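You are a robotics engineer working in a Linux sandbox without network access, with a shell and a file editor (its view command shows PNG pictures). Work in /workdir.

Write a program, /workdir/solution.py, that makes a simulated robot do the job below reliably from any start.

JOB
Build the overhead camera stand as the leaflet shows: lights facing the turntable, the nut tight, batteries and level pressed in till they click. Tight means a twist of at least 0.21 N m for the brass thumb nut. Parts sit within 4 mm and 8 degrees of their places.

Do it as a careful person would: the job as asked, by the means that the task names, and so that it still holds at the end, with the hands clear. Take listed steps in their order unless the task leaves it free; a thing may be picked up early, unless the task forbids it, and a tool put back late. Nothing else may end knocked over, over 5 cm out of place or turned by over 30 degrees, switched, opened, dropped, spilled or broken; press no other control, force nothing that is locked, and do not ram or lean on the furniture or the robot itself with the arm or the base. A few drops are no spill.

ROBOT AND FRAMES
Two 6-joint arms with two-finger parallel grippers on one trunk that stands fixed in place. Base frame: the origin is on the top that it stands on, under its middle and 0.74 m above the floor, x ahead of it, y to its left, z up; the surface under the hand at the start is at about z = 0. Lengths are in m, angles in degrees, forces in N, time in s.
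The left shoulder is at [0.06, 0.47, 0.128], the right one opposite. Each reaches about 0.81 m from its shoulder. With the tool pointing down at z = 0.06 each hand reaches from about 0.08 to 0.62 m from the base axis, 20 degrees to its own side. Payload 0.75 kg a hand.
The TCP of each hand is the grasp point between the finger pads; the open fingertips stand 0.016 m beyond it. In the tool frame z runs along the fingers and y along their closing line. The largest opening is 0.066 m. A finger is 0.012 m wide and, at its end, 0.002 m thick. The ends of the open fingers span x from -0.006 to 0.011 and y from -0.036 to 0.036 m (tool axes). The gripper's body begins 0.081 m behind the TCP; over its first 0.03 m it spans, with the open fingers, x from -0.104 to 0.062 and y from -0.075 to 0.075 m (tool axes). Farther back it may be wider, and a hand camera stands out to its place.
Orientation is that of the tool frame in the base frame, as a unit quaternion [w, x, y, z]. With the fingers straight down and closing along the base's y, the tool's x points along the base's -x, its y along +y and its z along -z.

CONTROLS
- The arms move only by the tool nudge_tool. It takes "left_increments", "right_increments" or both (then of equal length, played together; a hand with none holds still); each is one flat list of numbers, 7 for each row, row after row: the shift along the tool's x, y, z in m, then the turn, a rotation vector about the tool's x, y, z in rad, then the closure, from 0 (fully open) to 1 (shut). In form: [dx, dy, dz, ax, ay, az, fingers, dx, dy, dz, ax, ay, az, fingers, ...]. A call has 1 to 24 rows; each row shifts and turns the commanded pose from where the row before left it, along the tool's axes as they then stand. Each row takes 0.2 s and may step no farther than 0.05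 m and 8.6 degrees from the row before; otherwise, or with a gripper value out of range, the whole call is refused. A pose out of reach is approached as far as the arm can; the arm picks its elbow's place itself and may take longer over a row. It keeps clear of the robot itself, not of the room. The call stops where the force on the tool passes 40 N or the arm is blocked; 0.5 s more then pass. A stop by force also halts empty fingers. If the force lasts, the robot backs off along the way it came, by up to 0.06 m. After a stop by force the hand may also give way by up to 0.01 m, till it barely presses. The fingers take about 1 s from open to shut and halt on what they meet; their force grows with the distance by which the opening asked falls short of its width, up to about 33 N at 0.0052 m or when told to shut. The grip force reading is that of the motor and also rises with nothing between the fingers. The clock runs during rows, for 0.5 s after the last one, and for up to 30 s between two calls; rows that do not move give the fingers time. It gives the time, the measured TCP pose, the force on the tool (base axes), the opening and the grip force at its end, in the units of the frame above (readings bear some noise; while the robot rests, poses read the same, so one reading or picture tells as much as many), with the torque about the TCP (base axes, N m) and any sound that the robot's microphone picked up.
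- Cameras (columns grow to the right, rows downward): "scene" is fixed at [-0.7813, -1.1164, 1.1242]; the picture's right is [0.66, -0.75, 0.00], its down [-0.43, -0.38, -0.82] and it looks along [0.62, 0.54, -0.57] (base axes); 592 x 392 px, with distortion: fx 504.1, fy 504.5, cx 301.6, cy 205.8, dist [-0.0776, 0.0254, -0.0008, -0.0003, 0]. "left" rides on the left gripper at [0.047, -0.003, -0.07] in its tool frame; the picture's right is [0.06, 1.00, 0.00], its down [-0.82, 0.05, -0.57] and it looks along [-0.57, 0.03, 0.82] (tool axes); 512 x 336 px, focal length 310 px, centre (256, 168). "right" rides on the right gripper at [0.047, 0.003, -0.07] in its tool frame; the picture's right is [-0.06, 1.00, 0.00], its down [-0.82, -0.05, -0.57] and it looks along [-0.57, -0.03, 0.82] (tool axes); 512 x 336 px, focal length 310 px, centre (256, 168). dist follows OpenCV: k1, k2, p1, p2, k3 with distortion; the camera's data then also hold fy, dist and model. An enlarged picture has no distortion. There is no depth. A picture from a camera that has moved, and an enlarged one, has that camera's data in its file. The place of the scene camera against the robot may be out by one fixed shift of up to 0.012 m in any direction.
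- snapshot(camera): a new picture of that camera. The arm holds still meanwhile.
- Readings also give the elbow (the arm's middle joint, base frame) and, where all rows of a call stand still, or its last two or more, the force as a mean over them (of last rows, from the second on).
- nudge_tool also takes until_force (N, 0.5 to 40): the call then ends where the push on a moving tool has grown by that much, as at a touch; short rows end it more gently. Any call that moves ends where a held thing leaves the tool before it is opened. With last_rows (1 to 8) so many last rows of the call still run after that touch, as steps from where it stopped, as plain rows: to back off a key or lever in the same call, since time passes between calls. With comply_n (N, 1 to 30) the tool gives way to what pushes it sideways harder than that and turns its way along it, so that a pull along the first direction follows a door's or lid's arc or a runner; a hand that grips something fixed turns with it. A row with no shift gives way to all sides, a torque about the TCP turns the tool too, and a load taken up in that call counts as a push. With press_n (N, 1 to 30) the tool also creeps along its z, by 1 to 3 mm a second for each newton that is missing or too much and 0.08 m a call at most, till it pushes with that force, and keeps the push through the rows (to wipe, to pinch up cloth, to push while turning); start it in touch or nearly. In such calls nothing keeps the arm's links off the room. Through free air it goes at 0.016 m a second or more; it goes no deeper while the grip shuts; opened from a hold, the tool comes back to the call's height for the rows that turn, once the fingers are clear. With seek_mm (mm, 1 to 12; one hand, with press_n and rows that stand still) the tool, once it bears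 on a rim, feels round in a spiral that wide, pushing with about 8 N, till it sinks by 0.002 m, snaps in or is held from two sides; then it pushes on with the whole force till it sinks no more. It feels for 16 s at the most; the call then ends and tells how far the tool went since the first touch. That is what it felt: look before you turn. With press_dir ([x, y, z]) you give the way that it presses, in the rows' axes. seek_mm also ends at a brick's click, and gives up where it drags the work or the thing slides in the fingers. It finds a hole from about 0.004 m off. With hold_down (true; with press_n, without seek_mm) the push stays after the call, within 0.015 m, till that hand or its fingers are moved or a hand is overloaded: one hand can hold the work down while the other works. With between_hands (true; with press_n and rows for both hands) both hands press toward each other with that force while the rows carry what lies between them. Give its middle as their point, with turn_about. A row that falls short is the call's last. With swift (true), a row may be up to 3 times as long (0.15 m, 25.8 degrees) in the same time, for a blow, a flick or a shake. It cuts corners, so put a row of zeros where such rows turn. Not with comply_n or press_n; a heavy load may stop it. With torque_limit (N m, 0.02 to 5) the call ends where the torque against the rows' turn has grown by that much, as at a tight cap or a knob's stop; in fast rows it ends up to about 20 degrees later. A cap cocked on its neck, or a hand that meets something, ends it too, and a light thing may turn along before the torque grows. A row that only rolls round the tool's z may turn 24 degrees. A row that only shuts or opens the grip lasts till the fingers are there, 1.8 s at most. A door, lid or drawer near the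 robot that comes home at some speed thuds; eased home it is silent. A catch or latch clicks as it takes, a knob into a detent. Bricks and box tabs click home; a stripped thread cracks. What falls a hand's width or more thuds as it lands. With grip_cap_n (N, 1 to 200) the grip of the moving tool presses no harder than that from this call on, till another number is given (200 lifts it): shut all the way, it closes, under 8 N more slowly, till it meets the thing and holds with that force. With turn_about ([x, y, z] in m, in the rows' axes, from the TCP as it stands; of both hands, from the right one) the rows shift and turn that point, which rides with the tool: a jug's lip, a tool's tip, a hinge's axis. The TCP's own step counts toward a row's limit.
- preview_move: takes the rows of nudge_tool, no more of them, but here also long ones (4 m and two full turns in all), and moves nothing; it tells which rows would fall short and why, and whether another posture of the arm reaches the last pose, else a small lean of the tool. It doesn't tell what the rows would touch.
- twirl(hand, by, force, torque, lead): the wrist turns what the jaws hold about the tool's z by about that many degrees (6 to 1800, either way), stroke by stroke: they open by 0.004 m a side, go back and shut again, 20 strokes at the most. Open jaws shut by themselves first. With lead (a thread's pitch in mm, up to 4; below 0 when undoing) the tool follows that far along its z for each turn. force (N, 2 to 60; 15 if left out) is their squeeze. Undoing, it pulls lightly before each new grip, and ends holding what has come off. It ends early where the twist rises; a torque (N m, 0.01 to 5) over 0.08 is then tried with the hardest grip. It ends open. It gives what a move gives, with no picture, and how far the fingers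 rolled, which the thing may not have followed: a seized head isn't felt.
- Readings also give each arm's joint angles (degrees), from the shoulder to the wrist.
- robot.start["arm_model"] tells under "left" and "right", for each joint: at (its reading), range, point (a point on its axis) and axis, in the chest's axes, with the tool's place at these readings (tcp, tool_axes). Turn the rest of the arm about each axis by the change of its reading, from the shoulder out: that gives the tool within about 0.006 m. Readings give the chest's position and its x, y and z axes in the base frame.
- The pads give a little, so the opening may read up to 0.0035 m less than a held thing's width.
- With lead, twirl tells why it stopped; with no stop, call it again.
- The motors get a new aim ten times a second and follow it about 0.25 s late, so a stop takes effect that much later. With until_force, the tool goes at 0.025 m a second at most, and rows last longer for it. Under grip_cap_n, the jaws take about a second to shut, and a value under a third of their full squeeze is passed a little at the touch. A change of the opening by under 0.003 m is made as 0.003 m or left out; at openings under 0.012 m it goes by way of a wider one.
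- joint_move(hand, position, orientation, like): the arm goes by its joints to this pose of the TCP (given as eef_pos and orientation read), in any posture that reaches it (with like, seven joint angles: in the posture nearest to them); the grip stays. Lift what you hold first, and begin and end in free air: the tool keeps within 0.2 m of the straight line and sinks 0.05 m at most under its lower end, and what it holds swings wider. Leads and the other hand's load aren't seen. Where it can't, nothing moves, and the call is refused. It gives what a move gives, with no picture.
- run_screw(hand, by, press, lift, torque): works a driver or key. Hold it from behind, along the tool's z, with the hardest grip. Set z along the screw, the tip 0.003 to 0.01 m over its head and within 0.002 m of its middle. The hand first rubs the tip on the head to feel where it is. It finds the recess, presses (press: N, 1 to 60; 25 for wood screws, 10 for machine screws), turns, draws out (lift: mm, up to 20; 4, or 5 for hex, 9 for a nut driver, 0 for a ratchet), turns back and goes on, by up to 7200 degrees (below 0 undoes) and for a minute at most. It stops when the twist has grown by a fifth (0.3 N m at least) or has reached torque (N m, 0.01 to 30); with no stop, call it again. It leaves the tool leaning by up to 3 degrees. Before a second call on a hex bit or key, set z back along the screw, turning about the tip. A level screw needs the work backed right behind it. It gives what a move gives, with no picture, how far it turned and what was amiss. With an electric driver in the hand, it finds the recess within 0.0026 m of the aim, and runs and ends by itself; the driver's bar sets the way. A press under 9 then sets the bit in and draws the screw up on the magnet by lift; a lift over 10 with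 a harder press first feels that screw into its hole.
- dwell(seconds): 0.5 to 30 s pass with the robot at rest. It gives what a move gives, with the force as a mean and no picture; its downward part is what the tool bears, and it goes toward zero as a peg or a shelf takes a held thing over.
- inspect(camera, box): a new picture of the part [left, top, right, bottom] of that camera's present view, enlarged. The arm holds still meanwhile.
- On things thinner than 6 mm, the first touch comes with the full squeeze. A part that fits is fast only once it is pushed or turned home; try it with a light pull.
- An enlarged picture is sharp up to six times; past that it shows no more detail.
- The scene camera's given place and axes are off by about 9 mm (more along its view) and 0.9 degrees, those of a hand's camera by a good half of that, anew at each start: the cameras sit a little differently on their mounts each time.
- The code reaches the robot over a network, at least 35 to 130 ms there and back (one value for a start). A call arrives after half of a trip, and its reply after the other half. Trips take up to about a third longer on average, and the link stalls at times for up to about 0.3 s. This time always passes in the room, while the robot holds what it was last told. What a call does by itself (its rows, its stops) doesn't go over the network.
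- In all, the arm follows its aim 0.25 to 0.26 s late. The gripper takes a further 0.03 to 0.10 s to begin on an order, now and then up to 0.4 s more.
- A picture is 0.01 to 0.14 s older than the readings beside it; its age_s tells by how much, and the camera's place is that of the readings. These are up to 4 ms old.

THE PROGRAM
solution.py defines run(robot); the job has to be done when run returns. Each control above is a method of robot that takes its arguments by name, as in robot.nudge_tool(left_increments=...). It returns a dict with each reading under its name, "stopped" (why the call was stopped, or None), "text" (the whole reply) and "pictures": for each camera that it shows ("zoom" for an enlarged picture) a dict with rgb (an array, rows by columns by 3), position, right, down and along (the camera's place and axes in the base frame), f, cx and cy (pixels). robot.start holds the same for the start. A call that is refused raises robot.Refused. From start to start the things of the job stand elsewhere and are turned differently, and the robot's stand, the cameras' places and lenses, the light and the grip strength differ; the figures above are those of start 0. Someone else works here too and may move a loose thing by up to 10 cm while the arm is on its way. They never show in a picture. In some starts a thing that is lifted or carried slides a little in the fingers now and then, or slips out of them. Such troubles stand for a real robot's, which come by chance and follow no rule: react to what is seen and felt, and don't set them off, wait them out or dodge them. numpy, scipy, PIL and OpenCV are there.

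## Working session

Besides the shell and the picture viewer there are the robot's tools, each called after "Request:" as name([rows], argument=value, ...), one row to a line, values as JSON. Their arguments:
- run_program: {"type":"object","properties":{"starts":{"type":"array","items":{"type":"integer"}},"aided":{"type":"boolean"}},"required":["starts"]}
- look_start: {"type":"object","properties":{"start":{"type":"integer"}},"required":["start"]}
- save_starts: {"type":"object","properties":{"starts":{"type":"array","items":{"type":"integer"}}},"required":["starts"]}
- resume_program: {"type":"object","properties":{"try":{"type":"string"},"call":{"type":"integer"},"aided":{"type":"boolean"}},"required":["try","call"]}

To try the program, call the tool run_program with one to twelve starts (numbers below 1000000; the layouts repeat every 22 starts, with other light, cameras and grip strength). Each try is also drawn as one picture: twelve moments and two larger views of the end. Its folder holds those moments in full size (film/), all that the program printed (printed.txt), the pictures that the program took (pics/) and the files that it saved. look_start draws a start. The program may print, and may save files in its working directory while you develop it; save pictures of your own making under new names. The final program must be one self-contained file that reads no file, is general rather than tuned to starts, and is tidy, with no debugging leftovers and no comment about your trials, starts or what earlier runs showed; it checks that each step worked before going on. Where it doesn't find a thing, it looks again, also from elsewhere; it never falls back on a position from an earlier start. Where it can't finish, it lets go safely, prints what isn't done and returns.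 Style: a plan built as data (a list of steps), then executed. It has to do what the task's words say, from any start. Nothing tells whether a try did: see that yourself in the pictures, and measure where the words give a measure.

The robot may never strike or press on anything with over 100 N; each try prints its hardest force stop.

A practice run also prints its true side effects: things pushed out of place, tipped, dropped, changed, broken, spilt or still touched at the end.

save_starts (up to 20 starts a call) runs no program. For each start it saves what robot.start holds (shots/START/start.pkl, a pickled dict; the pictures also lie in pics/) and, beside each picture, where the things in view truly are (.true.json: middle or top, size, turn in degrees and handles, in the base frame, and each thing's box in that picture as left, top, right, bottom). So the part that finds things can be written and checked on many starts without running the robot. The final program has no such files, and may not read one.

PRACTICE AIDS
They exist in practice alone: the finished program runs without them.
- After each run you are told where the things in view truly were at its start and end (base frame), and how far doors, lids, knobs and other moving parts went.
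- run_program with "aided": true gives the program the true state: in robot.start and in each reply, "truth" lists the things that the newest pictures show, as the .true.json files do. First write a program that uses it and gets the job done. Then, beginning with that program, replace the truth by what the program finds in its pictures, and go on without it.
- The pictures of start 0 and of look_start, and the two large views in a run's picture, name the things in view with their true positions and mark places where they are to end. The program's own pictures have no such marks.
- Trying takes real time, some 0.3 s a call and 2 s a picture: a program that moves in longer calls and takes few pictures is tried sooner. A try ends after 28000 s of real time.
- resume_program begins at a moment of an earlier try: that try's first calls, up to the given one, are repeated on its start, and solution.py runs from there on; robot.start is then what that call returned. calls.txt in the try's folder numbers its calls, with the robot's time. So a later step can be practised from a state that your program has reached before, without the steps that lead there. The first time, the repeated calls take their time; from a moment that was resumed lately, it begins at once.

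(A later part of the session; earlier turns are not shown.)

```bash
cd /workdir; cat src/e_vision.py src/f_arm.py
```

```text
# ---------------------------------------------------------------- pictures and model fitting

DIRECTIONS = 12


def told_camera(data):
    """A camera's pose as the robot gives it."""
    pose = shift(*np.array(data["position"]) * 1000)
    pose[:3, :3] = Rotation.from_matrix(np.c_[data["right"], data["down"], data["along"]]).as_matrix()
    return pose


class Picture:
    """An undistorted picture, taken from the frame eye; bodies are the robot's links as they stood."""

    def __init__(self, data, eye, bodies=()):
        self.rgb, self.eye, self.bodies = np.asarray(data["rgb"]), eye, bodies
        self.f, self.centre = data["f"], np.array([data["cx"], data["cy"]]) - 0.5
        self.size = np.array(self.rgb.shape[1::-1])

    @cached_property
    def smooth(self):
        return cv2.GaussianBlur(16 * np.sqrt(self.rgb.astype(np.float32) + 12), (0, 0), 0.7)

    def project(self, points):
        return self.centre + self.f * points[..., :2] / np.maximum(points[..., 2:], 1)

    def rays(self, pixels):
        return np.concatenate([(pixels - self.centre) / self.f, np.ones(pixels.shape[:-1] + (1,))], -1)

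    def shows(self, pixels, margin=0):
        return np.all((pixels >= margin) & (pixels <= self.size - 1 - margin), -1)

    def colours(self, pixels):
        """The smoothed colours at pixels of shape (rows, columns, 2)."""
        return cv2.remap(self.smooth, pixels.astype(np.float32), None, cv2.INTER_CUBIC, borderMode=cv2.BORDER_REPLICATE)

    @cached_property
    def distances(self):
        """For each direction of an edge's normal, every pixel's distance from the nearest such edge."""
        soft = cv2.GaussianBlur(self.smooth, (0, 0), 0.9)
        dx, dy = cv2.Scharr(soft, -1, 1, 0), cv2.Scharr(soft, -1, 0, 1)
        xx, xy, yy = (dx * dx).mean(2), (dx * dy).mean(2), (dy * dy).mean(2)
        angle, steep = 0.5 * np.arctan2(2 * xy, xx - yy), np.sqrt(xx + yy)
        noise = max(np.percentile(steep, 35), 5)
        thin = cv2.Canny((steep * np.cos(angle)).astype(np.int16), (steep * np.sin(angle)).astype(np.int16),
                         2.5 * noise, 4.5 * noise, L2gradient=True) > 0
        off = [np.abs((angle * DIRECTIONS / np.pi - k + DIRECTIONS / 2) % DIRECTIONS - DIRECTIONS / 2)
               for k in range(DIRECTIONS)]
        return np.array([cv2.distanceTransform((~(thin & (o < 1.3))).astype(np.uint8), cv2.DIST_L2, 3) for o in off],
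                        np.float16)


def spread(doubt, pivot=np.eye(4)):
    """The covariance of a pose that is unsure by three shifts and three turns in the frame pivot."""
    root = adjoint(pivot) * np.maximum(doubt, 1e-3)
    return root @ root.T


class Frame:
    """A pose on a parent frame. With a doubt (a covariance in its own axes), pictures may correct it."""

    def __init__(self, pose, doubt=None, parent=None):
        self.anchor(pose, doubt, parent)

    def anchor(self, pose, doubt=None, parent=None):
        self.pose = self.expected = pose
        self.doubt = self.cov = doubt
        self.parent = parent

    def outer(self):
        return self.parent.world() if self.parent else np.eye(4)

    def world(self):
        return self.outer() @ self.pose

    def lineage(self):
        return [self] + (self.parent.lineage() if self.parent else [])


Trace = namedtuple("Trace", "point pixel normal length weight line outline index")


class Sighting:
    """A shape at a frame, as one picture shows it. One that isn't fitted only hides others."""

    def __init__(self, picture, shape, frame, fitted=True):
        self.picture, self.shape, self.frame, self.fitted = picture, shape, frame, fitted
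        self.trace, self.support, self.seen = None, 0.0, 0.0

    def pose(self):
        return inverse(self.picture.eye.world()) @ self.frame.world()

    def sense(self, frame):
        """1 where the shape moves with frame, -1 where the camera does, 0 where both or neither do."""
        return (frame in self.frame.lineage()) - (frame in self.picture.eye.lineage())

    def find_trace(self, others=()):
        """Works out which of the shape's edge points show in the picture."""
        pose, picture = self.pose(), self.picture
        eye = inverse(pose)[:3, 3]
        edges, shown, outline, faces = self.shape.facing(eye)
        ahead = carry(pose, shown)
        index = np.flatnonzero(faces & (ahead[:, 2] > 15) & picture.shows(picture.project(ahead), 3))
        starts = edges.point[index] + 0.12 * (edges.face_a + edges.face_b)[index]
        hidden = self.shape.blocks(starts, eye - starts)
        for other in others:
            if other is not self and other.picture is picture:
                back = inverse(other.pose())
                starts_there = carry(back @ pose, starts + 0.3 * unit(eye - starts))
                hidden |= other.shape.blocks(starts_there, back[:3, 3] - starts_there)
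        index = index[~hidden]
        pixel = picture.project(ahead[index])
        run = 10 * (picture.project(carry(pose, shown[index] + 0.1 * edges.along[index])) - pixel)
        normal = unit(run)[:, ::-1] * [1, -1]
        weight = length = np.linalg.norm(run, axis=1) * edges.length[index]
        line, outline = edges.line[index], outline[index]
        if len(index) > 1:
            a, b = cKDTree(pixel).query_pairs(np.clip(np.median(weight), 3.0, 8.0), output_type="ndarray").T
            crowded = ((line[a] != line[b]) & (np.abs(np.sum(normal[a] * normal[b], 1)) > 0.95)
                       & (np.abs(np.sum((pixel[a] - pixel[b]) * normal[a], 1)) < 2.6)
                       & (np.linalg.norm(shown[index[a]] - shown[index[b]], axis=1) > 1.2 * self.shape.spacing))
            close = np.zeros(len(index), bool)
            close[a[crowded]] = close[b[crowded]] = True
            weight = weight * np.where(close, np.where(outline, 0.5, 0.2), 1)
        weight = weight * np.where(outline, 1, 0.4)
        self.trace = Trace(shown[index], pixel, normal, length, weight, line, outline, index)
        return self.trace

    def match(self, radius):
        """For each traced point, how far along its normal the picture's edge lies, and how clear that edge is."""
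        trace = self.trace
        pixel = self.picture.project(carry(self.pose(), trace.point))
        reach = int(radius * 2) + 4
        across = np.arange(-reach, reach + 1) / 2
        centres = pixel[:, None] + across[:, None] * trace.normal[:, None]
        side = (trace.normal[:, ::-1] * [1, -1] * np.clip(trace.length, 0.5, 6)[:, None] / 3)[:, None]
        profile = sum(self.picture.colours(centres + k * side) for k in (-1, 0, 1)) / 3
        slope = profile[:, 2:] - profile[:, :-2]
        total, count = slope.copy(), np.ones(len(slope))
        for k in range(1, int(np.clip(5 / np.median(trace.length), 1, 4)) + 1):
            joined = (trace.line[k:] == trace.line[:-k]) & (trace.index[k:] - trace.index[:-k] == k)
            total[k:] += slope[:-k] * joined[:, None, None]
            total[:-k] += slope[k:] * joined[:, None, None]
            count[k:] += joined
            count[:-k] += joined
        steep = np.sqrt(np.mean(total ** 2, 2)) / count[:, None]
        before, here, after = steep[:, :-2], steep[:, 1:-1], steep[:, 2:]
        offset = across[2:-2] + 0.25 * (before - after) / np.minimum(before - 2 * here + after, -1e-6)
        clear = np.where((here >= before) & (here > after), here ** 2 / (here ** 2 + 1.2 ** 2), 0)
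        best = np.argmax(clear * np.sqrt(here) * np.exp(-2 * (across[2:-2] / radius) ** 2), 1)
        rows = np.arange(len(best))
        return np.clip(offset[rows, best], -radius - 1, radius + 1), clear[rows, best]

    def slopes(self, frame):
        """How each traced point moves along its normal with a frame's six coordinates."""
        ahead, normal = carry(self.pose(), self.trace.point), self.trace.normal
        push = np.c_[normal, -np.sum(normal * ahead[:, :2], 1) / ahead[:, 2]] * self.picture.f / ahead[:, 2:]
        camera = inverse(frame.world()) @ self.picture.eye.world()
        push = push @ camera[:3, :3].T
        return self.sense(frame) * np.c_[push, np.cross(carry(camera, ahead), push) * DEG]

    def weights(self, offset, clear, tolerance):
        """Inverse variances of the matches; the points of one edge count for little more than one."""
        trace = self.trace
        weight = trace.weight * clear * np.where(trace.outline, 1, 1.5 / tolerance) / (1 + (offset / tolerance) ** 2) ** 2
        length = np.bincount(trace.line, trace.length)[trace.line]
        spread = np.hypot(0.25, 0.08 * self.picture.f / carry(self.pose(), trace.point)[:, 2])
        return weight / (20 + length / 2) / spread ** 2

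    def likeness(self, frame, poses, blur):
        """For poses of a frame, the length of traced edge that lies on like edges of the picture."""
        trace, picture = self.trace, self.picture
        moves = frame.outer() @ poses @ inverse(frame.world())
        poses = inverse(picture.eye.world()) @ (moves if self.sense(frame) > 0 else inverse(moves)) @ self.frame.world()
        some = slice(None, None, max(1, len(trace.point) // 160))
        pixel = picture.project(carry(poses, trace.point[some]))
        way = np.round(np.arctan2(trace.normal[some, 1], trace.normal[some, 0]) * DIRECTIONS / np.pi).astype(int)
        column, row = np.clip(np.round(pixel), 0, picture.size - 1).astype(int).transpose(2, 0, 1)
        near = 1 / (1 + (picture.distances[way % DIRECTIONS, row, column].astype(float) / blur) ** 2)
        return np.where(picture.shows(pixel), near, 0.2) @ trace.weight[some] * some.step


def search(frame, sightings, tries=400):
    """Moves one frame, within its doubt, to where the pictures' edges agree best with the shapes."""
    rng = np.random.default_rng(0)
    mine = [s for s in sightings if s.fitted and s.sense(frame) and len(s.find_trace(sightings).point) > 3]
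    if not mine:
        return
    root = np.linalg.cholesky(frame.doubt)
    sway = max(np.sqrt(np.average(np.sum((s.slopes(frame) @ root) ** 2, 1), weights=s.trace.weight)) for s in mine)
    length = sum(s.trace.weight.sum() for s in mine)
    home = np.linalg.solve(root, step_of(inverse(frame.expected) @ frame.pose))
    guesses, width = np.vstack([home, 1.3 * rng.standard_normal((3 * tries, 6))]), 0.6
    while True:
        blur, poses = max(1.2, 0.5 * width * sway), frame.expected @ motion(guesses @ root.T)
        score = sum(s.likeness(frame, poses, blur) for s in mine) - 0.003 * length * np.sum(guesses ** 2, 1)
        order = np.argsort(-score)
        if width * sway < 1.0:
            frame.pose = poses[order[0]]
            return
        elite, width = guesses[order[:tries // 14]], 0.6 * width
        parents = elite[rng.integers(len(elite), size=(3, tries))]
        mixed = parents[0] + rng.uniform(0, 0.7, (tries, 1)) * (parents[1] - parents[2])
        guesses = np.vstack([elite, mixed + 0.6 * width * rng.standard_normal((tries, 6))])


def doubted_frames(sightings):
    return list(dict.fromkeys(frame for s in sightings if s.fitted
                              for frame in s.frame.lineage() + s.picture.eye.lineage() if frame.doubt is not None))


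def refine(sightings, radii=(5, 4, 3, 2.5, 2, 2)):
    """Adjusts all doubted frames together so that the shapes' edges lie on the pictures' edges."""
    fitted, frames = [s for s in sightings if s.fitted], doubted_frames(sightings)
    place = {frame: slice(6 * i, 6 * i + 6) for i, frame in enumerate(frames)}
    for round_, radius in enumerate(radii):
        normal, pull = np.zeros((6 * len(place),) * 2), np.zeros(6 * len(place))
        for frame, at in place.items():
            normal[at, at] = np.linalg.inv(frame.doubt)
            pull[at] = normal[at, at] @ step_of(inverse(frame.pose) @ frame.expected)
        for s in fitted:
            if round_ in (0, len(radii) // 2):
                s.find_trace(sightings)
            s.seen, s.support = s.trace.weight.sum(), 0.0
            if len(s.trace.point) < 4:
                continue
            offset, clear = s.match(radius)
            s.support = np.average(clear / (1 + (offset / 1.2) ** 4), weights=s.trace.weight)
            weight, slope = s.weights(offset, clear, 0.6 * radius), np.zeros((len(offset), len(pull)))
            for frame in filter(s.sense, place):
                slope[:, place[frame]] = s.slopes(frame)
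            normal += slope.T @ (slope * weight[:, None])
            pull += slope.T @ (weight * offset)
        cov = np.linalg.inv(normal)
        for frame, at in place.items():
            frame.pose, frame.cov = frame.pose @ motion((cov @ pull)[at]), cov[at, at]


def fit(sightings, orders):
    """Searches frames in each of the orders, refines each outcome and keeps the one that the pictures bear out best."""
    frames, outcomes = doubted_frames(sightings), []
    start = [frame.pose for frame in frames]
    for order in orders:
        for frame, pose in zip(frames, start):
            frame.pose = pose
        for frame, some in order:
            search(frame, some)
        refine(sightings, (5, 4, 3, 2.5, 2, 2) if order else (10, 8, 6, 5, 4, 3, 2.5, 2))
        steps = [step_of(inverse(frame.expected) @ frame.pose) for frame in frames]
        surprise = sum(step @ np.linalg.solve(frame.doubt, step) for frame, step in zip(frames, steps))
        score = sum((s.support - 0.3) * s.seen for s in sightings) - 3 * surprise
        outcomes.append((score, [frame.pose for frame in frames]))
    for frame, pose in zip(frames, max(outcomes, key=lambda outcome: outcome[0])[1]):
        frame.pose = pose
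    refine(sightings, (2, 2))


def support_of(frame, sightings):
    """The share of a frame's traced edge that the pictures bear out, and that edge's length in pixels."""
    mine = [s for s in sightings if s.frame is frame and s.fitted]
    seen = sum(s.seen for s in mine)
    return sum(s.support * s.seen for s in mine) / max(seen, 1), seen
# ---------------------------------------------------------------- one arm with its hand and camera

HAND_DOUBT = spread((2, 2, 2, 0.4, 0.4, 0.4))
PARKED = np.array([0.0, -30, 100, 0, 80, 0])
FRICTION = np.array([0.13, 0.5, 0.55, 0.2, 0.15, 0.5])


class Trouble(Exception):
    """Something went wrong that another try may mend."""


class Arm:
    """Knows where its hand truly is: the motors' angles plus fixed offsets, corrected locally by pictures.

    The joints trail their orders. So each order leads the goal by the friction, in degrees, and by a learnt bias.
    """

    def __init__(self, robot, hand):
        self.robot, self.hand, self.peer, self.held = robot, hand, None, None
        self.kinematics = Kinematics(robot.start, hand)
        self.aim = pose_from_reading(robot.start, hand)
        self.mount = inverse(self.aim) @ told_camera(robot.start["pictures"][hand])
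        self.whole = Picture(robot.start["pictures"][hand], None)
        self.offsets, self.bias, self.play = np.zeros((3, 6))
        self.motors = self.goal = self.kinematics.solve(self.aim)
        self.frame, self.closure, self.clicks = Frame(self.aim), 0.0, 0
        self.note(robot.start)

    def note(self, reply):
        drift = self.drift()
        self.motors = self.kinematics.solve(pose_from_reading(reply, self.hand))
        self.gap, self.torque = reply[self.hand + "_finger_gap"] * 1000, np.array(reply[self.hand + "_torque"])
        self.frame.anchor(drift @ self.kinematics.forward(self.joints()), HAND_DOUBT)

    def moved(self, reply):
        """Takes in the reply to a move. Earlier pictures keep the frame that the hand had then."""
        self.frame = copy(self.frame)
        if self.held:
            self.held.parent = self.frame
        self.clicks += "click" in reply["text"]
        self.note(reply)
        self.peer.note(reply)

    def joints(self):
        return self.motors + self.offsets

    def drift(self):
        return self.frame.pose @ inverse(self.kinematics.forward(self.joints()))

    def joints_for(self, pose):
        return self.kinematics.solve(inverse(self.drift()) @ pose)

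    def goal_pose(self):
        return self.drift() @ self.kinematics.forward(self.goal)

    def leeway(self, joints):
        return np.minimum(self.kinematics.leeway(joints), self.kinematics.leeway(joints - self.offsets))

    def bodies(self):
        """(shape, frame) for each link."""
        chain = self.kinematics.chain(self.joints())
        return [(FINGERS[side], Frame(shift(y=side * self.gap / 2), parent=self.frame)) for side in FINGERS] + [
            (HAND, self.frame), (LOWER_ARM, Frame(chain[2])), (TOP_ARM, Frame(chain[1]))]

    def order(self, joints):
        self.play, self.goal = np.clip(self.play + (joints - self.goal) / 0.2, -1, 1), joints
        return joints - self.offsets + self.bias + self.play * FRICTION

    def reset_aim(self, joints):
        """Goes a short way in free air by an absolute order, so that the commanded pose is known."""
        pose = self.kinematics.forward(self.order(joints))
        self.moved(self.robot.joint_move(hand=self.hand, position=(pose[:3, 3] / 1000).tolist(),
                                         orientation=np.roll(Rotation.from_matrix(pose[:3, :3]).as_quat(), 1).tolist()))
        self.aim = pose

    def send(self, poses, **options):
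        """Commands these poses, one to a row. Tells why it was stopped, if it was."""
        for first in range(0, len(poses), 24):
            aims = np.concatenate([[self.aim], poses[first:first + 24]])
            steps = step_of(inverse(aims[:-1]) @ aims[1:]) * np.repeat([0.001, DEG], 3)
            rows = np.c_[steps.round(7), np.full(len(steps), self.closure)]
            reply = self.robot.nudge_tool(**{self.hand + "_increments": rows.ravel().tolist()}, **options)
            self.aim = aims[-1]
            self.moved(reply)
            stopped = reply["stopped"] or ("out of reach" if "out of reach" in reply["text"] else None)
            if stopped or "press_n" in options:
                self.aim, self.goal = pose_from_reading(reply, self.hand), self.joints()
                return stopped
        return None

    def follow(self, path, stride=45.0, **options):
        """Moves through joint angles, in rows that the robot takes."""
        orders, poses = [self.kinematics.solve(self.aim), *map(self.order, path)], []
        for here, there in zip(orders, orders[1:]):
            rows = 1
            while True:
                stretch = self.kinematics.forward(np.linspace(here, there, rows + 1))
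                distance, angle = gap_between(stretch[:-1], stretch[1:])
                if distance.max() < stride and angle.max() < 8.3 and np.abs(there - here).max() < 12 * rows:
                    break
                rows += 1
            poses += list(stretch[1:])
        return self.send(poses, **options)

    def move(self, path, stride=45.0):
        stopped = self.follow(path, stride)
        if stopped:
            raise Trouble(f"the {self.hand} arm was stopped ({stopped})")

    def learn(self, gain):
        """Corrects the bias by what the last move through free air missed."""
        self.bias = np.clip(self.bias + gain * np.clip(self.goal - self.joints(), -2.5, 2.5), -6, 6)

    def line(self, start, end, stride):
        """Joint angles along a straight line, with both its ends."""
        step = step_of(inverse(start) @ end)
        rows = int(max(np.linalg.norm(step[:3]) / stride, np.linalg.norm(step[3:]) / 4)) + 1
        path = self.joints_for(start @ motion(np.linspace(0, 1, rows + 1)[:, None] * step))
        if self.leeway(path).min() < min(-3, self.leeway(self.goal) - 1) or np.abs(path - self.goal).max() > 90:
            raise Trouble(f"the {self.hand} arm can't reach there")
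        return path

    def glide(self, pose, stride=8.0):
        path = self.line(self.goal_pose(), pose, stride)
        self.move([0.8 * path[0] + 0.2 * path[1], *path[1:]])

    def run_in(self, start, end, slack=0.7):
        """Runs along a line. Each joint first takes up its slack, which makes the run much the same each time."""
        path = self.line(start, end, 5.0)
        back = np.where(path[0] < path[-1], -slack, slack)
        self.move([path[0] + back, path[0] + back, path[0] + back / 2, *path])

    def settle(self, start, end, tip, tolerance, tries=4):
        """Repeats a run through free air until the hand's point tip ends where it should, sideways above all."""
        way = unit((end - start)[:3, 3])
        for gain in (0.9, 0.7, 0.5, 0.5, 0.5, 0.5)[:tries]:
            self.run_in(start, end)
            miss = carry(self.frame.pose, tip) - carry(end, tip)
            close = np.linalg.norm(miss - 0.6 * (miss @ way) * way) < tolerance
            self.learn(0.5 if close else gain)
            if close:
                return

    def set_jaws(self, gap):
        self.closure = float(np.clip(1 - gap / WIDEST, 0, 1))
        self.send([self.aim])
```

```bash
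cd /workdir; cat src/g_cell.py src/h_route.py
```

```text
# ---------------------------------------------------------------- the work place: what stands where, ways and views

MARGIN = 22.0
JOINT_WEIGHTS = np.array([1, 1, 1, 0.7, 0.7, 0.5])
LOOSE = (2.5, 2.5, 0.3, 0.3, 0.3, 2.0)
SEATED = (0.4, 0.4, 0.6, 0.8, 0.8, 1.2)
IN_HAND = (2.5, 0.4, 2.5, 1.0, 4.0, 1.0)


class Thing(Frame):
    """Something on the table, in a hand or on another thing; built tells that it is in its final place."""

    def __init__(self, kind, pose, doubt=None, parent=None):
        super().__init__(pose, doubt, parent)
        self.kind, self.shape, self.name, self.built = kind, kind.shape, kind.name, False

    def middle(self):
        return carry(self.world(), self.shape.middle)

    def turn_over(self, twin):
        """Describes the same thing by one of its twin poses."""
        back = adjoint(inverse(twin))
        self.anchor(self.pose @ twin, back @ self.doubt @ back.T, self.parent)

    def lie_at(self, pose, doubt=LOOSE):
        """Puts it on the table, doubted along the table's axes."""
        self.anchor(pose, spread(doubt, inverse(pose) @ shift(*carry(pose, self.shape.middle))))


class Cell:
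    def __init__(self, robot):
        self.robot = robot
        self.arms = [Arm(robot, "left"), Arm(robot, "right")]
        self.arms[0].peer, self.arms[1].peer = self.arms[::-1]
        self.things, self.base, self.shunned = [], None, []
        self.feet = {arm: (FOOT, shift(*arm.kinematics.shoulder[:2])) for arm in self.arms}
        self.fixtures = [(Shape(box(4000, 4000, (-100, 0)), spacing=500), np.eye(4)), (MAST, np.eye(4))]
        self.table = (0, 600, -600, 600)

    def holder(self, thing):
        return next((arm for arm in self.arms if arm.held is thing), None)

    def obstacles(self, arm, without=(), alone=False):
        """(shape, pose) for all that an arm has to keep clear of; alone leaves out the other arm."""
        other = arm.peer
        found = self.fixtures + [self.feet[other]]
        found += [(thing.shape, thing.world()) for thing in self.things if thing is not arm.held and thing not in without]
        return found + ([] if alone else [(shape, frame.world()) for shape, frame in other.bodies()])

    def room(self, arm, joints, gap, obstacles, load=None, enough=MARGIN):
        """The clearance in each of the postures; load is a held thing."""
        chain = arm.kinematics.chain(joints)
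        hand = [(cloud, chain[-1]) for cloud in HAND_CLOUDS]
        hand += [(cloud, chain[-1] @ shift(y=side * gap / 2)) for side in FINGERS for cloud in FINGER_CLOUDS[side]]
        hand += [(load.kind.cloud, chain[-1] @ load.pose)] if load else []
        links = [(cloud, chain[2]) for cloud in LOWER_ARM_CLOUDS] + [(cloud, chain[1]) for cloud in TOP_ARM_CLOUDS]
        room = room_between(hand + links, obstacles, np.full(len(joints), float(enough)))
        return room_between(hand, [self.feet[arm], (TOP_ARM, chain[1])], room)

    def way(self, arm, goal):
        """The corners of a free way through joint space, or None."""
        start, obstacles, rng = arm.joints(), self.obstacles(arm), np.random.default_rng(0)
        ends = np.array([start, goal])
        poses = arm.kinematics.forward(ends)
        nodes = [ends, np.c_[ends[:, :1], np.tile(PARKED[1:5], (2, 1)), ends[:, 5:]]]
        nodes += [arm.kinematics.solve(shift(z=up) @ poses @ shift(z=-back))
                  for up, back in ((30, 0), (0, 40), (70, 0), (40, 60), (130, 0), (100, 100), (200, 40))]
        nodes = np.concatenate(nodes)
        mixed = np.einsum("nk,nkj->nj", rng.dirichlet([1, 1, 1], 90), nodes[rng.integers(len(nodes), size=(90, 3))])
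        nodes = np.concatenate([nodes, mixed + rng.normal(0, 12, mixed.shape) - [0, 8, 0, 0, 0, 0]])
        room = self.room(arm, nodes, arm.gap, obstacles, arm.held)
        nodes = nodes[(np.arange(len(nodes)) < 2) | (arm.leeway(nodes) > 0) & (room > min(room[:2].min(), 12))]
        length = np.linalg.norm((nodes[:, None] - nodes) * JOINT_WEIGHTS, axis=-1) + 8
        free = set()
        for _ in range(150):
            total, before = dijkstra(length, indices=0, return_predecessors=True)
            if not np.isfinite(total[1]):
                return None
            route = [1]
            while route[0]:
                route.insert(0, before[route[0]])
            for a, b in zip(route, route[1:]):
                if (a, b) not in free:
                    line = np.linspace(nodes[a], nodes[b], int(length[a, b] / 2))
                    from_ends = np.linalg.norm((line[:, None] - ends) * JOINT_WEIGHTS, axis=-1)
                    need = np.minimum(room[:2] + 1.2 * from_ends, MARGIN).min(1) - 2
                    if np.any(self.room(arm, line, arm.gap, obstacles, arm.held) < need):
                        length[a, b] = length[b, a] = np.inf
                        break
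                    free.add((a, b))
            else:
                return nodes[route[1:]]
        return None

    def travel(self, arm, goal):
        """Takes an arm to a posture, first sending the other one home if it is in the way."""
        other = arm.peer
        links = [(shape, frame.world()) for shape, frame in other.bodies()]
        crowded = self.room(arm, goal[None], WIDEST, links, arm.held, 60)[0] < 60
        way = None if crowded and not other.held else self.way(arm, goal)
        if way is None and not other.held and np.abs(other.joints() - PARKED).max() > 5:
            self.travel_alone(other, PARKED)
        self.travel_alone(arm, goal, way)

    def travel_alone(self, arm, goal, way=None):
        way = self.way(arm, goal) if way is None else way
        if way is None:
            raise Trouble(f"no free way for the {arm.hand} arm")
        arm.frame.pose = arm.kinematics.forward(arm.joints())
        arm.move(way)
        arm.learn(0.4)

    def shoot(self, arm, target=None, field=None):
        """A picture from a hand; with a target, enlarged to show about field across."""
        eye = Frame(arm.mount, parent=arm.frame)
        bodies = arm.bodies()[:2] + arm.peer.bodies()
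        whole, size = arm.whole, arm.whole.size
        if target is not None:
            ahead = carry(inverse(eye.world()), target)
            half = size / 2 * np.clip(field * whole.f / max(ahead[2], 1) / size[0], 1 / 6, 1)
            if half[0] < 0.4 * size[0]:
                middle = np.clip(whole.project(ahead), half, size - half)
                window = np.round(np.r_[middle - half, middle + half]).astype(int).tolist()
                return Picture(self.robot.inspect(camera=arm.hand, box=window)["pictures"]["zoom"], eye, bodies)
        return Picture(self.robot.snapshot(camera=arm.hand)["pictures"][arm.hand], eye, bodies)

    def sightings(self, pictures, wanted):
        """All that the pictures may show; the wanted things, and fingers that hold one of them, are fitted."""
        hands = [thing.parent for thing in wanted if self.holder(thing)]
        found = [Sighting(picture, shape, frame, frame.parent in hands)
                 for picture in pictures for shape, frame in picture.bodies]
        found += [Sighting(picture, shape, Frame(pose), False)
                  for picture in pictures for shape, pose in self.fixtures[1:]]
        return found + [Sighting(picture, thing.shape, thing, thing in wanted)
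                        for picture in pictures for thing in self.things]

    def see(self, pictures, wanted, unsure=()):
        """Fits things and hands to pictures; held and unsure things are searched for within their doubt."""
        sightings = self.sightings(pictures, wanted)
        held = [thing for thing in wanted if self.holder(thing)]
        steady = [thing for thing in wanted if thing not in held]
        eyes = [(picture.eye.parent, [s for s in sightings if s.picture is picture]) for picture in pictures]
        by_steady = [(picture.eye.parent, self.sightings([picture], steady)) for picture in pictures]
        in_hand = [(thing, some) for hand, some in eyes for thing in held if thing.parent is hand]
        things = [(thing, sightings) for thing in dict.fromkeys([*unsure, *held])]
        fit(sightings, [[], in_hand + eyes + things, by_steady + things if held else things + eyes])
        return sightings

    def near(self, point, distance):
        return [thing for thing in self.things
                if thing.shape.box_distance(carry(inverse(thing.world()), point)) < distance]

    def viewpoints(self, arm, points, before=(), heights=(25, 40, 55), distances=(190, 260, 350)):
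        """(worth, arm, posture) for the best views of the points, from elsewhere than the pictures before."""
        target = points.mean(0)
        around, height, distance = grid(np.arange(0, 360, 15), heights, distances).T
        eyes = shift(*target) @ turn("z", around) @ turn("y", -90 - height) @ shift(z=-distance)
        aslant = np.ones(len(eyes))
        for picture in before:
            aslant *= np.linalg.norm(np.cross(eyes[:, :3, 2], unit(target - picture.eye.world()[:3, 3])), axis=1)
        cameras = eyes[:, None] @ turn("z", np.arange(0, 360, 30)) @ turn("x", -14)
        joints = arm.kinematics.solve(cameras @ inverse(arm.mount))
        effort = np.linalg.norm((joints - arm.joints()) * JOINT_WEIGHTS, axis=-1)
        effort[arm.leeway(joints) < 6] = np.inf
        eye, roll = np.repeat(np.arange(len(eyes)), 3), np.argsort(effort, 1)[:, :3].ravel()
        eye, roll = (index[np.isfinite(effort[eye, roll])] for index in (eye, roll))
        obstacles = self.obstacles(arm)
        roomy = self.room(arm, joints[eye, roll], WIDEST, obstacles, enough=35) > 34
        eye, roll = eye[roomy], roll[roomy]
        if not len(eye):
            return []
        rays = eyes[eye, None, :3, 3] - points
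        starts = points + 2.5 * unit(rays)
        hidden = np.zeros(len(eye) * len(points), bool)
        for shape, pose in obstacles[1:]:
            back = inverse(pose)
            hidden |= shape.blocks(carry(back, starts.reshape(-1, 3)), rays.reshape(-1, 3) @ back[:3, :3].T)
        shown = 1 - hidden.reshape(len(eye), -1).mean(1)
        worth = shown / max(shown.max(), 0.01) * aslant[eye] - effort[eye, roll] / 900 - distance[eye] / 2500
        return [(worth[k], arm, joints[eye[k], roll[k]]) for k in np.argsort(-worth)[[0, 1, 3, 6, 10, 20][:len(eye) // 4]]]

    def observe(self, arms, points, before=(), field=200, **limits):
        """A picture of the points from a fresh viewpoint, or None if the arms can get to none."""
        choices = [choice for arm in arms for choice in self.viewpoints(arm, points, before, **limits)]
        for _, arm, joints in sorted(choices, key=lambda choice: -choice[0]):
            if arm.gap < WIDEST - 3:
                arm.set_jaws(WIDEST)
            way = self.way(arm, joints)
            if way is not None:
                self.travel_alone(arm, joints, way)
                return self.shoot(arm, points.mean(0), field)
        return None
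# ---------------------------------------------------------------- choosing hands, grips and ways to pass a thing on

STAND_OFF, LIFT = 50.0, 45.0
RELAY_COST, HANDOVER_COST = 4.0, 5.0
LOWEST_POINTS = np.vstack([solid.high for solid in HAND.solids] + [solid.low for solid in HAND.solids])
AIR_PLACES = shift(x=[250, 200, 300], z=[260, 340, 340])
AIR_TURNS = np.array([np.eye(4), *turn("x", [-45, 45]), *turn("y", [-45, 45])])
Move = namedtuple("Move", "arm grip width to pose")


def opening(width):
    return np.minimum(width + 13, WIDEST)


def reach_cost(arm, hands, lift):
    """How awkward each hand pose is, with its way in along the fingers and its way up."""
    cost = np.full(hands.shape[:-2], np.inf)
    fine = (hands[..., 2, 2] < 0.15) & ((hands[..., 2, :3] @ LOWEST_POINTS.T).min(-1) + hands[..., 2, 3] > 8)
    hands = hands[fine]
    joints = arm.kinematics.solve(np.array([hands, hands @ shift(z=-STAND_OFF), shift(z=lift) @ hands]))
    leeway = np.where(np.ptp(joints, axis=0).max(-1) < 60, arm.leeway(joints).min(0), 0)
    stretch = np.maximum(np.linalg.norm(hands[:, :2, 3] - arm.kinematics.shoulder[:2], axis=1) - 500, 0)
    awkward = ((180 - lean(hands)) / 45) ** 2 + (joints[0, :, 3] / 70) ** 2 + (stretch / 130) ** 2
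    cost[fine] = np.where(leeway > 3, awkward + 12 / np.maximum(leeway, 1), np.inf)
    return cost


class Stations:
    """Poses of a thing, with the cost of holding it there for each pose, arm, twin and grip."""

    def __init__(self, route, poses, lift):
        self.route, self.poses, self.lift, self.checked = route, poses, lift, set()
        self.cost = np.array([[reach_cost(arm, self.hands(index), lift) for arm in route.cell.arms]
                              for index in range(len(poses))], np.float32).reshape(-1, 2, *route.holds.shape[:2])

    def hands(self, index):
        return self.poses[index] @ self.route.holds

    def check(self, index, with_other_arm=False):
        """Adds what is in the way at one station to its costs. Tells whether that was new."""
        if index in self.checked:
            return False
        self.checked.add(index)
        cell, thing = self.route.cell, self.route.thing
        for arm, cost in zip(cell.arms, self.cost[index]):
            obstacles = cell.obstacles(arm, [thing], alone=not with_other_arm)
            itself = [(thing.shape, self.poses[index])]
            for up, back, width, there in ((0, 0, 0, itself), (0, STAND_OFF / 2, 0, itself), (0, STAND_OFF, WIDEST, []),
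                                           (self.lift / 2, 0, 0, []), (self.lift, 0, 0, [])):
                fine = np.nonzero(np.isfinite(cost))
                hands = shift(z=up) @ self.hands(index)[fine] @ shift(z=-back)
                gaps = opening(np.maximum(thing.kind.widths[fine[1]], width))
                room = cell.room(arm, arm.kinematics.solve(hands), gaps, obstacles + there, enough=12)
                cost[fine] += np.where(room > 1, 0.6 * (1 - room / 12) ** 2, np.inf)
            for pose in cell.shunned:
                fine = np.nonzero(np.isfinite(cost))
                cost[fine] += 2 * (np.abs(self.hands(index)[fine] - pose) @ [1, 1, 1, 0.02] < 0.4).all(-1)
        return True


class Route:
    """The cheapest chain of grips that takes a thing to a pose, if need be by the table or from hand to hand."""

    def __init__(self, cell, thing, goal, lift, keep_grip):
        self.cell, self.thing, kind = cell, thing, thing.kind
        self.grips, self.holder, self.keep_grip = kind.grips.copy(), cell.holder(thing), keep_grip
        if keep_grip:
            distance, angle = gap_between(kind.twins[:, None] @ self.grips, inverse(thing.pose))
            twin, self.present = np.unravel_index(np.argmin(distance + angle), distance.shape)
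            thing.turn_over(kind.twins[twin])
            self.grips[self.present] = inverse(thing.pose)
        self.holds = kind.twins[:, None] @ self.grips
        self.seat = Stations(self, goal[None], lift)
        self.seat.check(0)
        self.table = self.air = self.clash = None

    def first_costs(self):
        """The cost of starting with each arm, twin and grip."""
        cost = np.full(self.seat.cost.shape[1:], np.inf)
        if self.keep_grip:
            cost[self.cell.arms.index(self.holder), 0, self.present] = 0
            return cost
        start = Stations(self, self.thing.world()[None], 0 if self.holder else LIFT)
        if self.holder:
            start.cost[0, self.cell.arms.index(self.holder)] = np.inf
        start.check(0, with_other_arm=bool(self.holder))
        return start.cost[0] + self.thing.kind.grip_costs

    def table_poses(self):
        """Ways to set the thing down on free spots, spread over the part of the table that the arms share best."""
        cell, kind, (x0, x1, y0, y1) = self.cell, self.thing.kind, self.cell.table
        spots = grid(np.arange(x0 + 60, x1 - 60, 30), np.arange(max(y0 + 60, -480), min(y1 - 60, 480), 30))
        turns = np.array([turn("z", yaw) @ rest for rest in kind.rests for yaw in range(0, 360, 45)]).reshape(-1, 4, 4)
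        poses = shift(*spots.T)[:, None] @ turns
        obstacles = cell.obstacles(cell.arms[0], [self.thing], alone=True)[1:] + [cell.feet[cell.arms[0]]]
        room = room_between([(kind.cloud, poses.reshape(-1, 4, 4))], obstacles, np.full(poses.size // 16, 35.0))
        room = room.reshape(poses.shape[:2])
        farthest = np.max([np.linalg.norm(spots - arm.kinematics.shoulder[:2], axis=1) for arm in cell.arms], 0)
        chosen = []
        for index in np.argsort(farthest - 4 * room.max(1, initial=0)):
            if np.any(room[index] > 14) and np.all(np.linalg.norm(spots[chosen] - spots[index], axis=1) > 70):
                chosen.append(index)
        return poses[chosen[:14]][room[chosen[:14]] > 14]

    def add_relays(self):
        self.table = Stations(self, self.table_poses(), LIFT)
        poses = AIR_PLACES[:, None, None] @ turn("z", np.arange(0, 360, 45))[:, None] @ AIR_TURNS
        self.air = Stations(self, poses.reshape(-1, 4, 4) @ shift(*-self.thing.shape.middle), 0)
        distance = np.linalg.norm(carry(self.grips, PAD)[:, None, None] - carry(self.holds, PAD), axis=-1)
        apart = np.einsum("gi,thi->gth", self.grips[:, :3, 2], self.holds[..., :3, 2]) < 0.4
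        self.clash = np.where(apart & (distance > 20), 0, np.inf).astype(np.float32)
        self.cleared = set()

    def check_clash(self, grip):
        """Rules out the second hand's grips that would meet the first hand. Tells whether that was new."""
        if grip in self.cleared:
            return False
        self.cleared.add(grip)
        fine, widths = np.nonzero(np.isfinite(self.clash[grip])), self.thing.kind.widths
        second = [(cloud, self.holds[fine]) for cloud in HAND_CLOUDS] + [
            (cloud, self.holds[fine] @ shift(y=side * opening(widths[fine[1]]) / 2))
            for side in FINGERS for cloud in FINGER_CLOUDS[side]]
        first = [(HAND, self.grips[grip])] + [
            (FINGERS[side], self.grips[grip] @ shift(y=side * widths[grip] / 2)) for side in FINGERS]
        room = room_between(second, first, np.full(len(fine[0]), 16.0))
        self.clash[grip][fine] = np.where(room > 7, 1 - room / 16, np.inf)
        return True

    def taking(self, stations, rest):
        return stations.cost + (rest + self.thing.kind.grip_costs).astype(np.float32)[:, None]

    def onward(self, rest):
        """Given the cost still to come for each arm and grip: that of going by each table and air station first."""
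        by_table = self.table.cost.min(2) + self.taking(self.table, rest).min((1, 2, 3), keepdims=True)[:, 0] + RELAY_COST
        by_air = self.air.cost[:, :, 0] + HANDOVER_COST
        for giver in (0, 1):
            taking = self.taking(self.air, rest)[:, 1 - giver].reshape(len(by_air), -1)
            best = np.argsort(taking, 1)[:, :60]
            both = self.clash.reshape(len(self.grips), -1)[:, best] + np.take_along_axis(taking, best, 1)
            by_air[:, giver] += both.min(2).T
        return {"table": (self.table, by_table), "air": (self.air, by_air)}

    def chain(self, first):
        """The cheapest moves by the costs known so far, each as (arm, twin, grip, to, stations, index)."""
        levels = [{"seat": (self.seat, self.seat.cost.min(2))}]
        rests = [self.seat.cost[0].min(1)]
        for _ in range(2 if self.table else 0):
            levels.append({**levels[0], **self.onward(rests[-1])})
            rests.append(np.concatenate([cost for _, cost in levels[-1].values()]).min(0))
        total, moves = first + rests.pop()[:, None], []
        if np.isinf(total).all():
            raise Trouble(f"no way to take the {self.thing.name} to its place")
        while True:
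            (arm, twin, grip), ways = np.unravel_index(np.argmin(total), total.shape), levels.pop()
            to = min(ways, key=lambda name: ways[name][1][:, arm, grip].min(initial=np.inf))
            stations, index = ways[to][0], np.argmin(ways[to][1][:, arm, grip])
            moves.append((arm, twin, grip, to, stations, index))
            if to == "seat":
                return moves
            total = self.taking(stations, rests.pop())[index]
            if to == "air":
                total[arm], total[1 - arm] = np.inf, total[1 - arm] + self.clash[grip]

    def best(self):
        """The next move: which arm holds the thing how, and where it takes it."""
        first, direct = self.first_costs(), self.seat.cost[0].min(1)[:, None]
        if not (first + direct).min() < first.min() + direct.min() + RELAY_COST:
            self.add_relays()
        moves = self.chain(first)
        while any([stations.check(index) | (to == "air" and self.check_clash(grip))
                   for _, _, grip, to, stations, index in moves]):
            moves = self.chain(first)
        (arm, twin, grip, to, stations, index), kind = moves[0], self.thing.kind
        pose = stations.poses[index] @ kind.twins[0 if to == "air" else np.argmin(stations.cost[index, arm, :, grip])]
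        return Move(self.cell.arms[arm], self.holds[twin, grip], kind.widths[grip], to, pose)
```

```bash
cd /workdir; cat src/i_calibration.py src/j_skills.py; cat solution.py
```

```text
# ---------------------------------------------------------------- calibration of the arms on the stand's base


def fit_mount(arm, pictures):
    """Finds where the camera sits on the hand from the outlines of the open fingers."""
    mount, sightings = Frame(arm.mount, spread((6, 6, 9, 0.7, 0.7, 0.7))), []
    for picture in map(copy, pictures):
        picture.eye = mount
        sightings += [Sighting(picture, shape, Frame(frame.pose)) for shape, frame in picture.bodies[:2]]
    search(mount, sightings, 700)
    refine(sightings)
    arm.mount = mount.pose
    return mount.cov


def calibration_postures(arm, target, count=7):
    """High postures that look at the target and differ as much as they can."""
    around, height, distance, roll = np.random.default_rng(0).uniform([0, 43, 330, 0], [360, 88, 560, 360], (4000, 4)).T
    hands = (shift(*target) @ turn("z", around) @ turn("y", -90 - height) @ shift(z=-distance)
             @ turn("z", roll) @ turn("x", -12) @ inverse(arm.mount))
    joints, points = arm.kinematics.solve(hands), carry(hands, np.vstack([LOWEST_POINTS, PAD]))
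    joints = joints[(arm.leeway(joints) > 10) & (np.abs(joints[:, 3]) < 60) & (points[..., 2].min(1) > 320)
                    & (points[..., 0].min(1) > 80) & (points[..., 0].max(1) < 540)]
    scaled = joints * [1, 1, 1, 0.7, 1, 0.25]
    chosen = [np.argmin(np.linalg.norm((joints - arm.joints()) * JOINT_WEIGHTS, axis=1))]
    while len(chosen) < count:
        chosen.append(np.argmax(np.linalg.norm(scaled[:, None] - scaled[chosen], axis=-1).min(1)))
    return sorted(joints[chosen], key=lambda posture: abs(posture[5] - arm.joints()[5]))


def calibrate(cell, mount_doubts):
    """Finds the joints' offsets, the cameras' mounts and the base's pose that explain views of the base best."""
    base, first_pose, mounts = cell.base, cell.base.pose, [arm.mount for arm in cell.arms]
    mount_weights = [np.linalg.inv(np.linalg.cholesky(cov + spread([0.3] * 3 + [0.2] * 3))) for cov in mount_doubts]
    values, fixes = np.zeros(28), []

    def unpack(values):
        x, y, z, yaw = values[24:]
        return values[:12].reshape(2, 6), values[12:24].reshape(2, 6), first_pose @ shift(x, y, z) @ turn("z", yaw)

    def misfit(values):
        offsets, slips, pose = unpack(values)
        errors = [offsets.ravel() / 2.5, values[24:] / [40, 40, 1, 5], *map(np.dot, mount_weights, slips)]
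        for k, motors, eye, weight in fixes:
            modelled = cell.arms[k].kinematics.forward(motors + offsets[k]) @ mounts[k] @ motion(slips[k])
            errors.append(weight @ step_of(inverse(pose @ eye) @ modelled))
        return np.concatenate(errors)

    for k, arm in enumerate(cell.arms):
        found = 0
        for posture in calibration_postures(arm, base.middle()):
            cell.travel(arm, posture)
            picture = cell.shoot(arm, base.middle(), 430 if found else 560)
            picture.eye.anchor(picture.eye.world(), spread(np.repeat([12, 2.5], 3) / (1 + 0.6 * min(found, 2))))
            picture.bodies = [(shape, Frame(inverse(arm.mount) @ frame.pose, parent=picture.eye))
                              for shape, frame in picture.bodies[:2]]
            sightings = cell.sightings([picture], [base])
            base.anchor(base.pose)
            search(picture.eye, sightings, 900)
            refine(sightings)
            if support_of(base, sightings)[0] > 0.6:
                found += 1
                weight = np.linalg.inv(np.linalg.cholesky(picture.eye.cov + spread([0.4] * 3 + [0.07] * 3)))
                fixes.append((k, arm.motors, inverse(base.pose) @ picture.eye.pose, weight))
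                values = least_squares(misfit, values, loss="soft_l1").x
                offsets, slips, base.pose = unpack(values)
                for each, offset, mount, slip in zip(cell.arms, offsets, mounts, slips):
                    each.goal = each.goal + offset - each.offsets
                    each.offsets, each.mount = offset, mount @ motion(slip)
                    each.frame.anchor(each.kinematics.forward(each.joints()), HAND_DOUBT)
        if found < 3:
            raise Trouble(f"the {arm.hand} camera doesn't make out the base")
        cell.travel(arm, PARKED)
    base.lie_at(base.pose, (1, 1, 0.2, 0.05, 0.05, 0.3))
# ---------------------------------------------------------------- taking, passing on and setting down


class Missing(Trouble):
    """A thing isn't where it was thought to be."""

    def __init__(self, thing):
        super().__init__(f"the {thing.name} is not where it was")
        self.thing = thing


def confirm(cell, pictures, things, point):
    """Fits the things, with what they stand on and what is near the point; they have to be there."""
    wanted = {frame for thing in things + cell.near(point, 60) for frame in thing.lineage() if isinstance(frame, Thing)}
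    unsure = [frame for thing in things for frame in thing.lineage()[::-1] if frame in wanted and not frame.built]
    sightings = cell.see(pictures, wanted, unsure)
    for thing in things:
        support, seen = support_of(thing, sightings)
        if support < 0.4 and seen > 60:
            raise Missing(thing)
    for thing in wanted:
        if not thing.built:
            thing.expected = thing.pose
    return sightings


def close_view(cell, arm, thing):
    return cell.shoot(arm, thing.middle(), 2.6 * thing.shape.reach + 60)


def take(cell, move, thing):
    """Grips a thing and lifts it, or takes it over from the other hand."""
    arm, grip, giver = move.arm, move.grip, cell.holder(thing)

    def short(distance):
        return thing.world() @ grip @ shift(z=-distance)

    if arm.gap < WIDEST - 3:
        arm.set_jaws(WIDEST)
    cell.travel(arm, arm.kinematics.solve(short(STAND_OFF)))
    confirm(cell, [close_view(cell, arm, thing)], [thing], thing.middle())
    arm.set_jaws(opening(move.width))
    points = carry(inverse(grip), thing.shape.edges.point)
    entry = min(21 - points[np.abs(points[:, 0] - PAD[0]) < 22, 2].min(), 35)
    arm.settle(short(entry + 15), short(entry), PAD, 1.2)
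    confirm(cell, [cell.shoot(arm)], [thing], thing.middle())
    for _ in range(3):
        arm.run_in(short(entry + 15), short(0))
        miss = step_of(inverse(short(0)) @ arm.frame.pose)
        if np.all(np.abs(miss[:3]) < [1.8, 1.5, 2.2]):
            break
        arm.learn(0.7)
        arm.glide(short(entry + 15))
    arm.set_jaws(0)
    if not max(move.width - 4.5, 0.5) < arm.gap < move.width + 2:
        cell.shunned.append(short(0))
        let_go(arm, opening(move.width))
        raise Trouble(f"the fingers didn't close on the {thing.name}")
    if giver:
        let_go(giver, giver.gap + 14)
    grip = grip @ motion(miss * [1, 0, 1, 0, 1, 0])
    arm.held, thing.built = thing, False
    thing.anchor(inverse(grip), spread(IN_HAND, grip @ shift(*PAD)), arm.frame)
    if not giver:
        arm.glide(shift(z=LIFT) @ arm.goal_pose(), 6)


def let_go(arm, gap):
    """Opens the fingers and draws them back."""
    arm.held = None
    arm.set_jaws(gap)
    arm.glide(arm.goal_pose() @ shift(z=-STAND_OFF))


def set_down(cell, arm, pose):
    """Stands the held thing on the table."""
    thing = arm.held

    def over(height):
        return shift(z=height) @ pose @ inverse(thing.pose)

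    cell.travel(arm, arm.kinematics.solve(over(40)))
    confirm(cell, [cell.shoot(arm)], [thing], thing.middle())
    arm.settle(over(30), over(10), PAD, 1.5)
    arm.run_in(over(30), over(-2.5))
    thing.lie_at(shift(*(thing.middle() - carry(pose, thing.shape.middle))[:2]) @ pose)
    let_go(arm, arm.gap + 14)
    confirm(cell, [close_view(cell, arm, thing)], [thing], thing.middle())


def bring(cell, thing, goal, lift):
    """Gets a thing into a hand that can put it at goal. Gives that arm and the pose to put it in."""
    for _ in range(5):
        if not cell.holder(thing):
            take(cell, Route(cell, thing, goal, lift, False).best(), thing)
        move = Route(cell, thing, goal, lift, True).best()
        if move.to == "seat":
            return move.arm, move.pose
        if move.to == "table":
            set_down(cell, move.arm, move.pose)
        else:
            cell.travel(move.arm, move.arm.kinematics.solve(move.pose @ inverse(thing.pose)))
            take(cell, Route(cell, thing, goal, lift, False).best(), thing)
    raise Trouble(f"no grip that takes the {thing.name} to its place")


# ---------------------------------------------------------------- putting a part into its seat


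class Fitting:
    """One hand lowers its part into a seat, whose mouth lies that much higher, while the other hand's camera watches."""

    def __init__(self, cell, arm, seat, mouth):
        self.cell, self.arm, self.thing, self.seat, self.mouth = cell, arm, arm.held, seat, mouth
        self.watching = False

    def over(self, height):
        """The hand's pose with the part that high over its seat."""
        return shift(z=height) @ self.seat.world() @ inverse(self.thing.pose)

    def offset(self):
        return step_of(inverse(self.seat.world()) @ self.thing.world())

    def mating_points(self):
        """Points on the part's lower end and on the rim that it goes into."""
        radius = np.linalg.norm(self.thing.shape.corners[:, :2], axis=1).max() + 8
        own = self.thing.shape.edges.point
        own = own[(own[:, 2] < 25 + max(self.mouth - self.offset()[2], 0)) & (np.linalg.norm(own[:, :2], axis=1) < 60)]
        rim = carry(inverse(self.seat.pose), self.seat.parent.shape.edges.point)
        rim = rim[(np.linalg.norm(rim[:, :2], axis=1) < radius) & (rim[:, 2] > self.mouth - 15)]
        return np.vstack([carry(frame.world(), points[np.linspace(0, len(points) - 1, 24).astype(int)])
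                          for frame, points in ((self.thing, own), (self.seat, rim))])

    def look(self):
        """Measures the part against its seat from three sides."""
        cell, observer, points = self.cell, self.arm.peer, self.mating_points()
        field = 1.5 * self.thing.shape.reach + 140
        pictures = [cell.shoot(observer, points.mean(0), field)] if self.watching else []
        for _ in range(2 - len(pictures)):
            pictures += filter(None, [cell.observe([observer], points, pictures, field)])
        self.watching = bool(pictures)
        confirm(cell, pictures + [cell.shoot(self.arm)], [self.thing, self.seat.parent], points.mean(0))

    def line_up(self):
        """Rehearses the way down, ending just over the mouth, until it leads to the mouth's middle."""
        start, tip = self.mouth + 22, self.thing.pose[:3, 3]
        self.arm.settle(self.over(start), self.over(self.mouth + 8), tip, 1.5)
        for _ in range(3):
            before = self.offset()
            self.look()
            sure = np.linalg.norm((self.offset() - before)[:3]) < 3
            self.arm.settle(self.over(start), self.over(self.mouth + (4 if sure else 6)), tip, 0.6, 5)
            if sure:
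                return

    def wiggle(self, height):
        """Circles a little with a light push, so that the part finds its way in."""
        around = turn("z", np.arange(0, 721, 45))[:, :3, 0] * (3.5 * np.sin(np.linspace(0, np.pi, 17)) ** 0.7)[:, None]
        self.arm.move(self.arm.joints_for(shift(*around.T) @ self.over(height)))

    def enter(self):
        """Gets the part's lower end into the mouth."""
        inside = max(self.mouth - 6, -2)
        for _ in range(5):
            self.line_up()
            self.arm.run_in(self.over(self.mouth + 22), self.over(inside))
            if self.offset()[2] > self.mouth - 3:
                self.wiggle(inside)
            self.look()
            offset = self.offset()
            if offset[2] < self.mouth - 2.5 and np.linalg.norm(offset[:2]) < 2:
                return
            self.arm.glide(shift(z=self.mouth + 22 - inside) @ self.arm.goal_pose())
        raise Trouble(f"the {self.thing.name} doesn't go in")

    def lower(self):
        """Goes on down, till the part bears or sticks."""
        height = max(self.mouth - 6, -2)
        while height > -2:
            height = max(height - 8, -2)
            self.arm.glide(self.over(height), 4)
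            if self.offset()[2] > max(height, 0) + 3.5:
                self.wiggle(height)
            if self.offset()[2] > max(height, 0) + 6:
                return

    def release(self):
        """Lets go and looks where the part has come to rest."""
        pose = self.seat.pose @ shift(z=max(self.offset()[2], 0) / 2)
        self.thing.anchor(pose, spread((0.8, 0.8, 2 + self.offset()[2] ** 2 / 9, 1.5, 1.5, 2)), self.seat.parent)
        let_go(self.arm, self.arm.gap + 12)
        self.look()

    def seated(self):
        offset = self.offset()
        return np.linalg.norm(offset[:2]) < 2.5 and offset[2] < 2 and np.linalg.norm(offset[3:5]) < 5
import sys; sys.path.insert(0,'/workdir/tools')
from harness import *
import traceback
def extra(r): return '|'.join(l for l in r['text'].split('\n') if not any(l.startswith(p) for p in('left_','right_','chest')))[:500]
def run(robot):
    spy=Spy(robot); cell=truth_start(spy); done={'base':cell.base}
    checkpoint(spy,'cal',(cell,done))
    try:
      for step in [PLAN[i] for i in (3,5,7,9,11,12,13)]:
        log('##',step.title,spy.t)
        goal=done[step.on].world()@step.seat
        th=min([t for t in cell.things if t.kind is step.kind and not t.built],key=lambda t:np.linalg.norm(t.middle()-goal[:3,3]))
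        arm,pose=core.bring(cell,th,goal,step.mouth+30)
        seat=Frame(inverse(done[step.on].world())@pose,parent=done[step.on])
        f=Fitting(cell,arm,seat,step.mouth)
        cell.travel(arm,arm.kinematics.solve(f.over(step.mouth+30)))
        if step.finish=='tighten':
            f.line_up(); checkpoint(spy,'nut_over',(cell,done,f)); break
        f.enter(); f.lower()
        if step.finish=='click':
            checkpoint(spy,'battery_low',(cell,done,f))
            for force in (10,18,26):
                n=arm.clicks; arm.send([arm.aim]*12,press_n=force,press_dir=(-arm.frame.pose[2,:3]).tolist())
                log('  press',force,f.offset(),spy.last[arm.hand+'_wrist_force'],extra(spy.last))
                if arm.clicks>n: break
            for _ in range(2): arm.send([arm.aim]*3); log('  still',f.offset(),spy.last[arm.hand+'_wrist_force'])
        f.release(); log('  SEATED',f.seated())
        if not f.seated(): break
        th.anchor(step.seat,spread(SEATED),done[step.on]); th.built=True; done[step.title]=th
        checkpoint(spy,step.title.replace(' ','_'),(cell,done))
    except Exception: log(traceback.format_exc())
```

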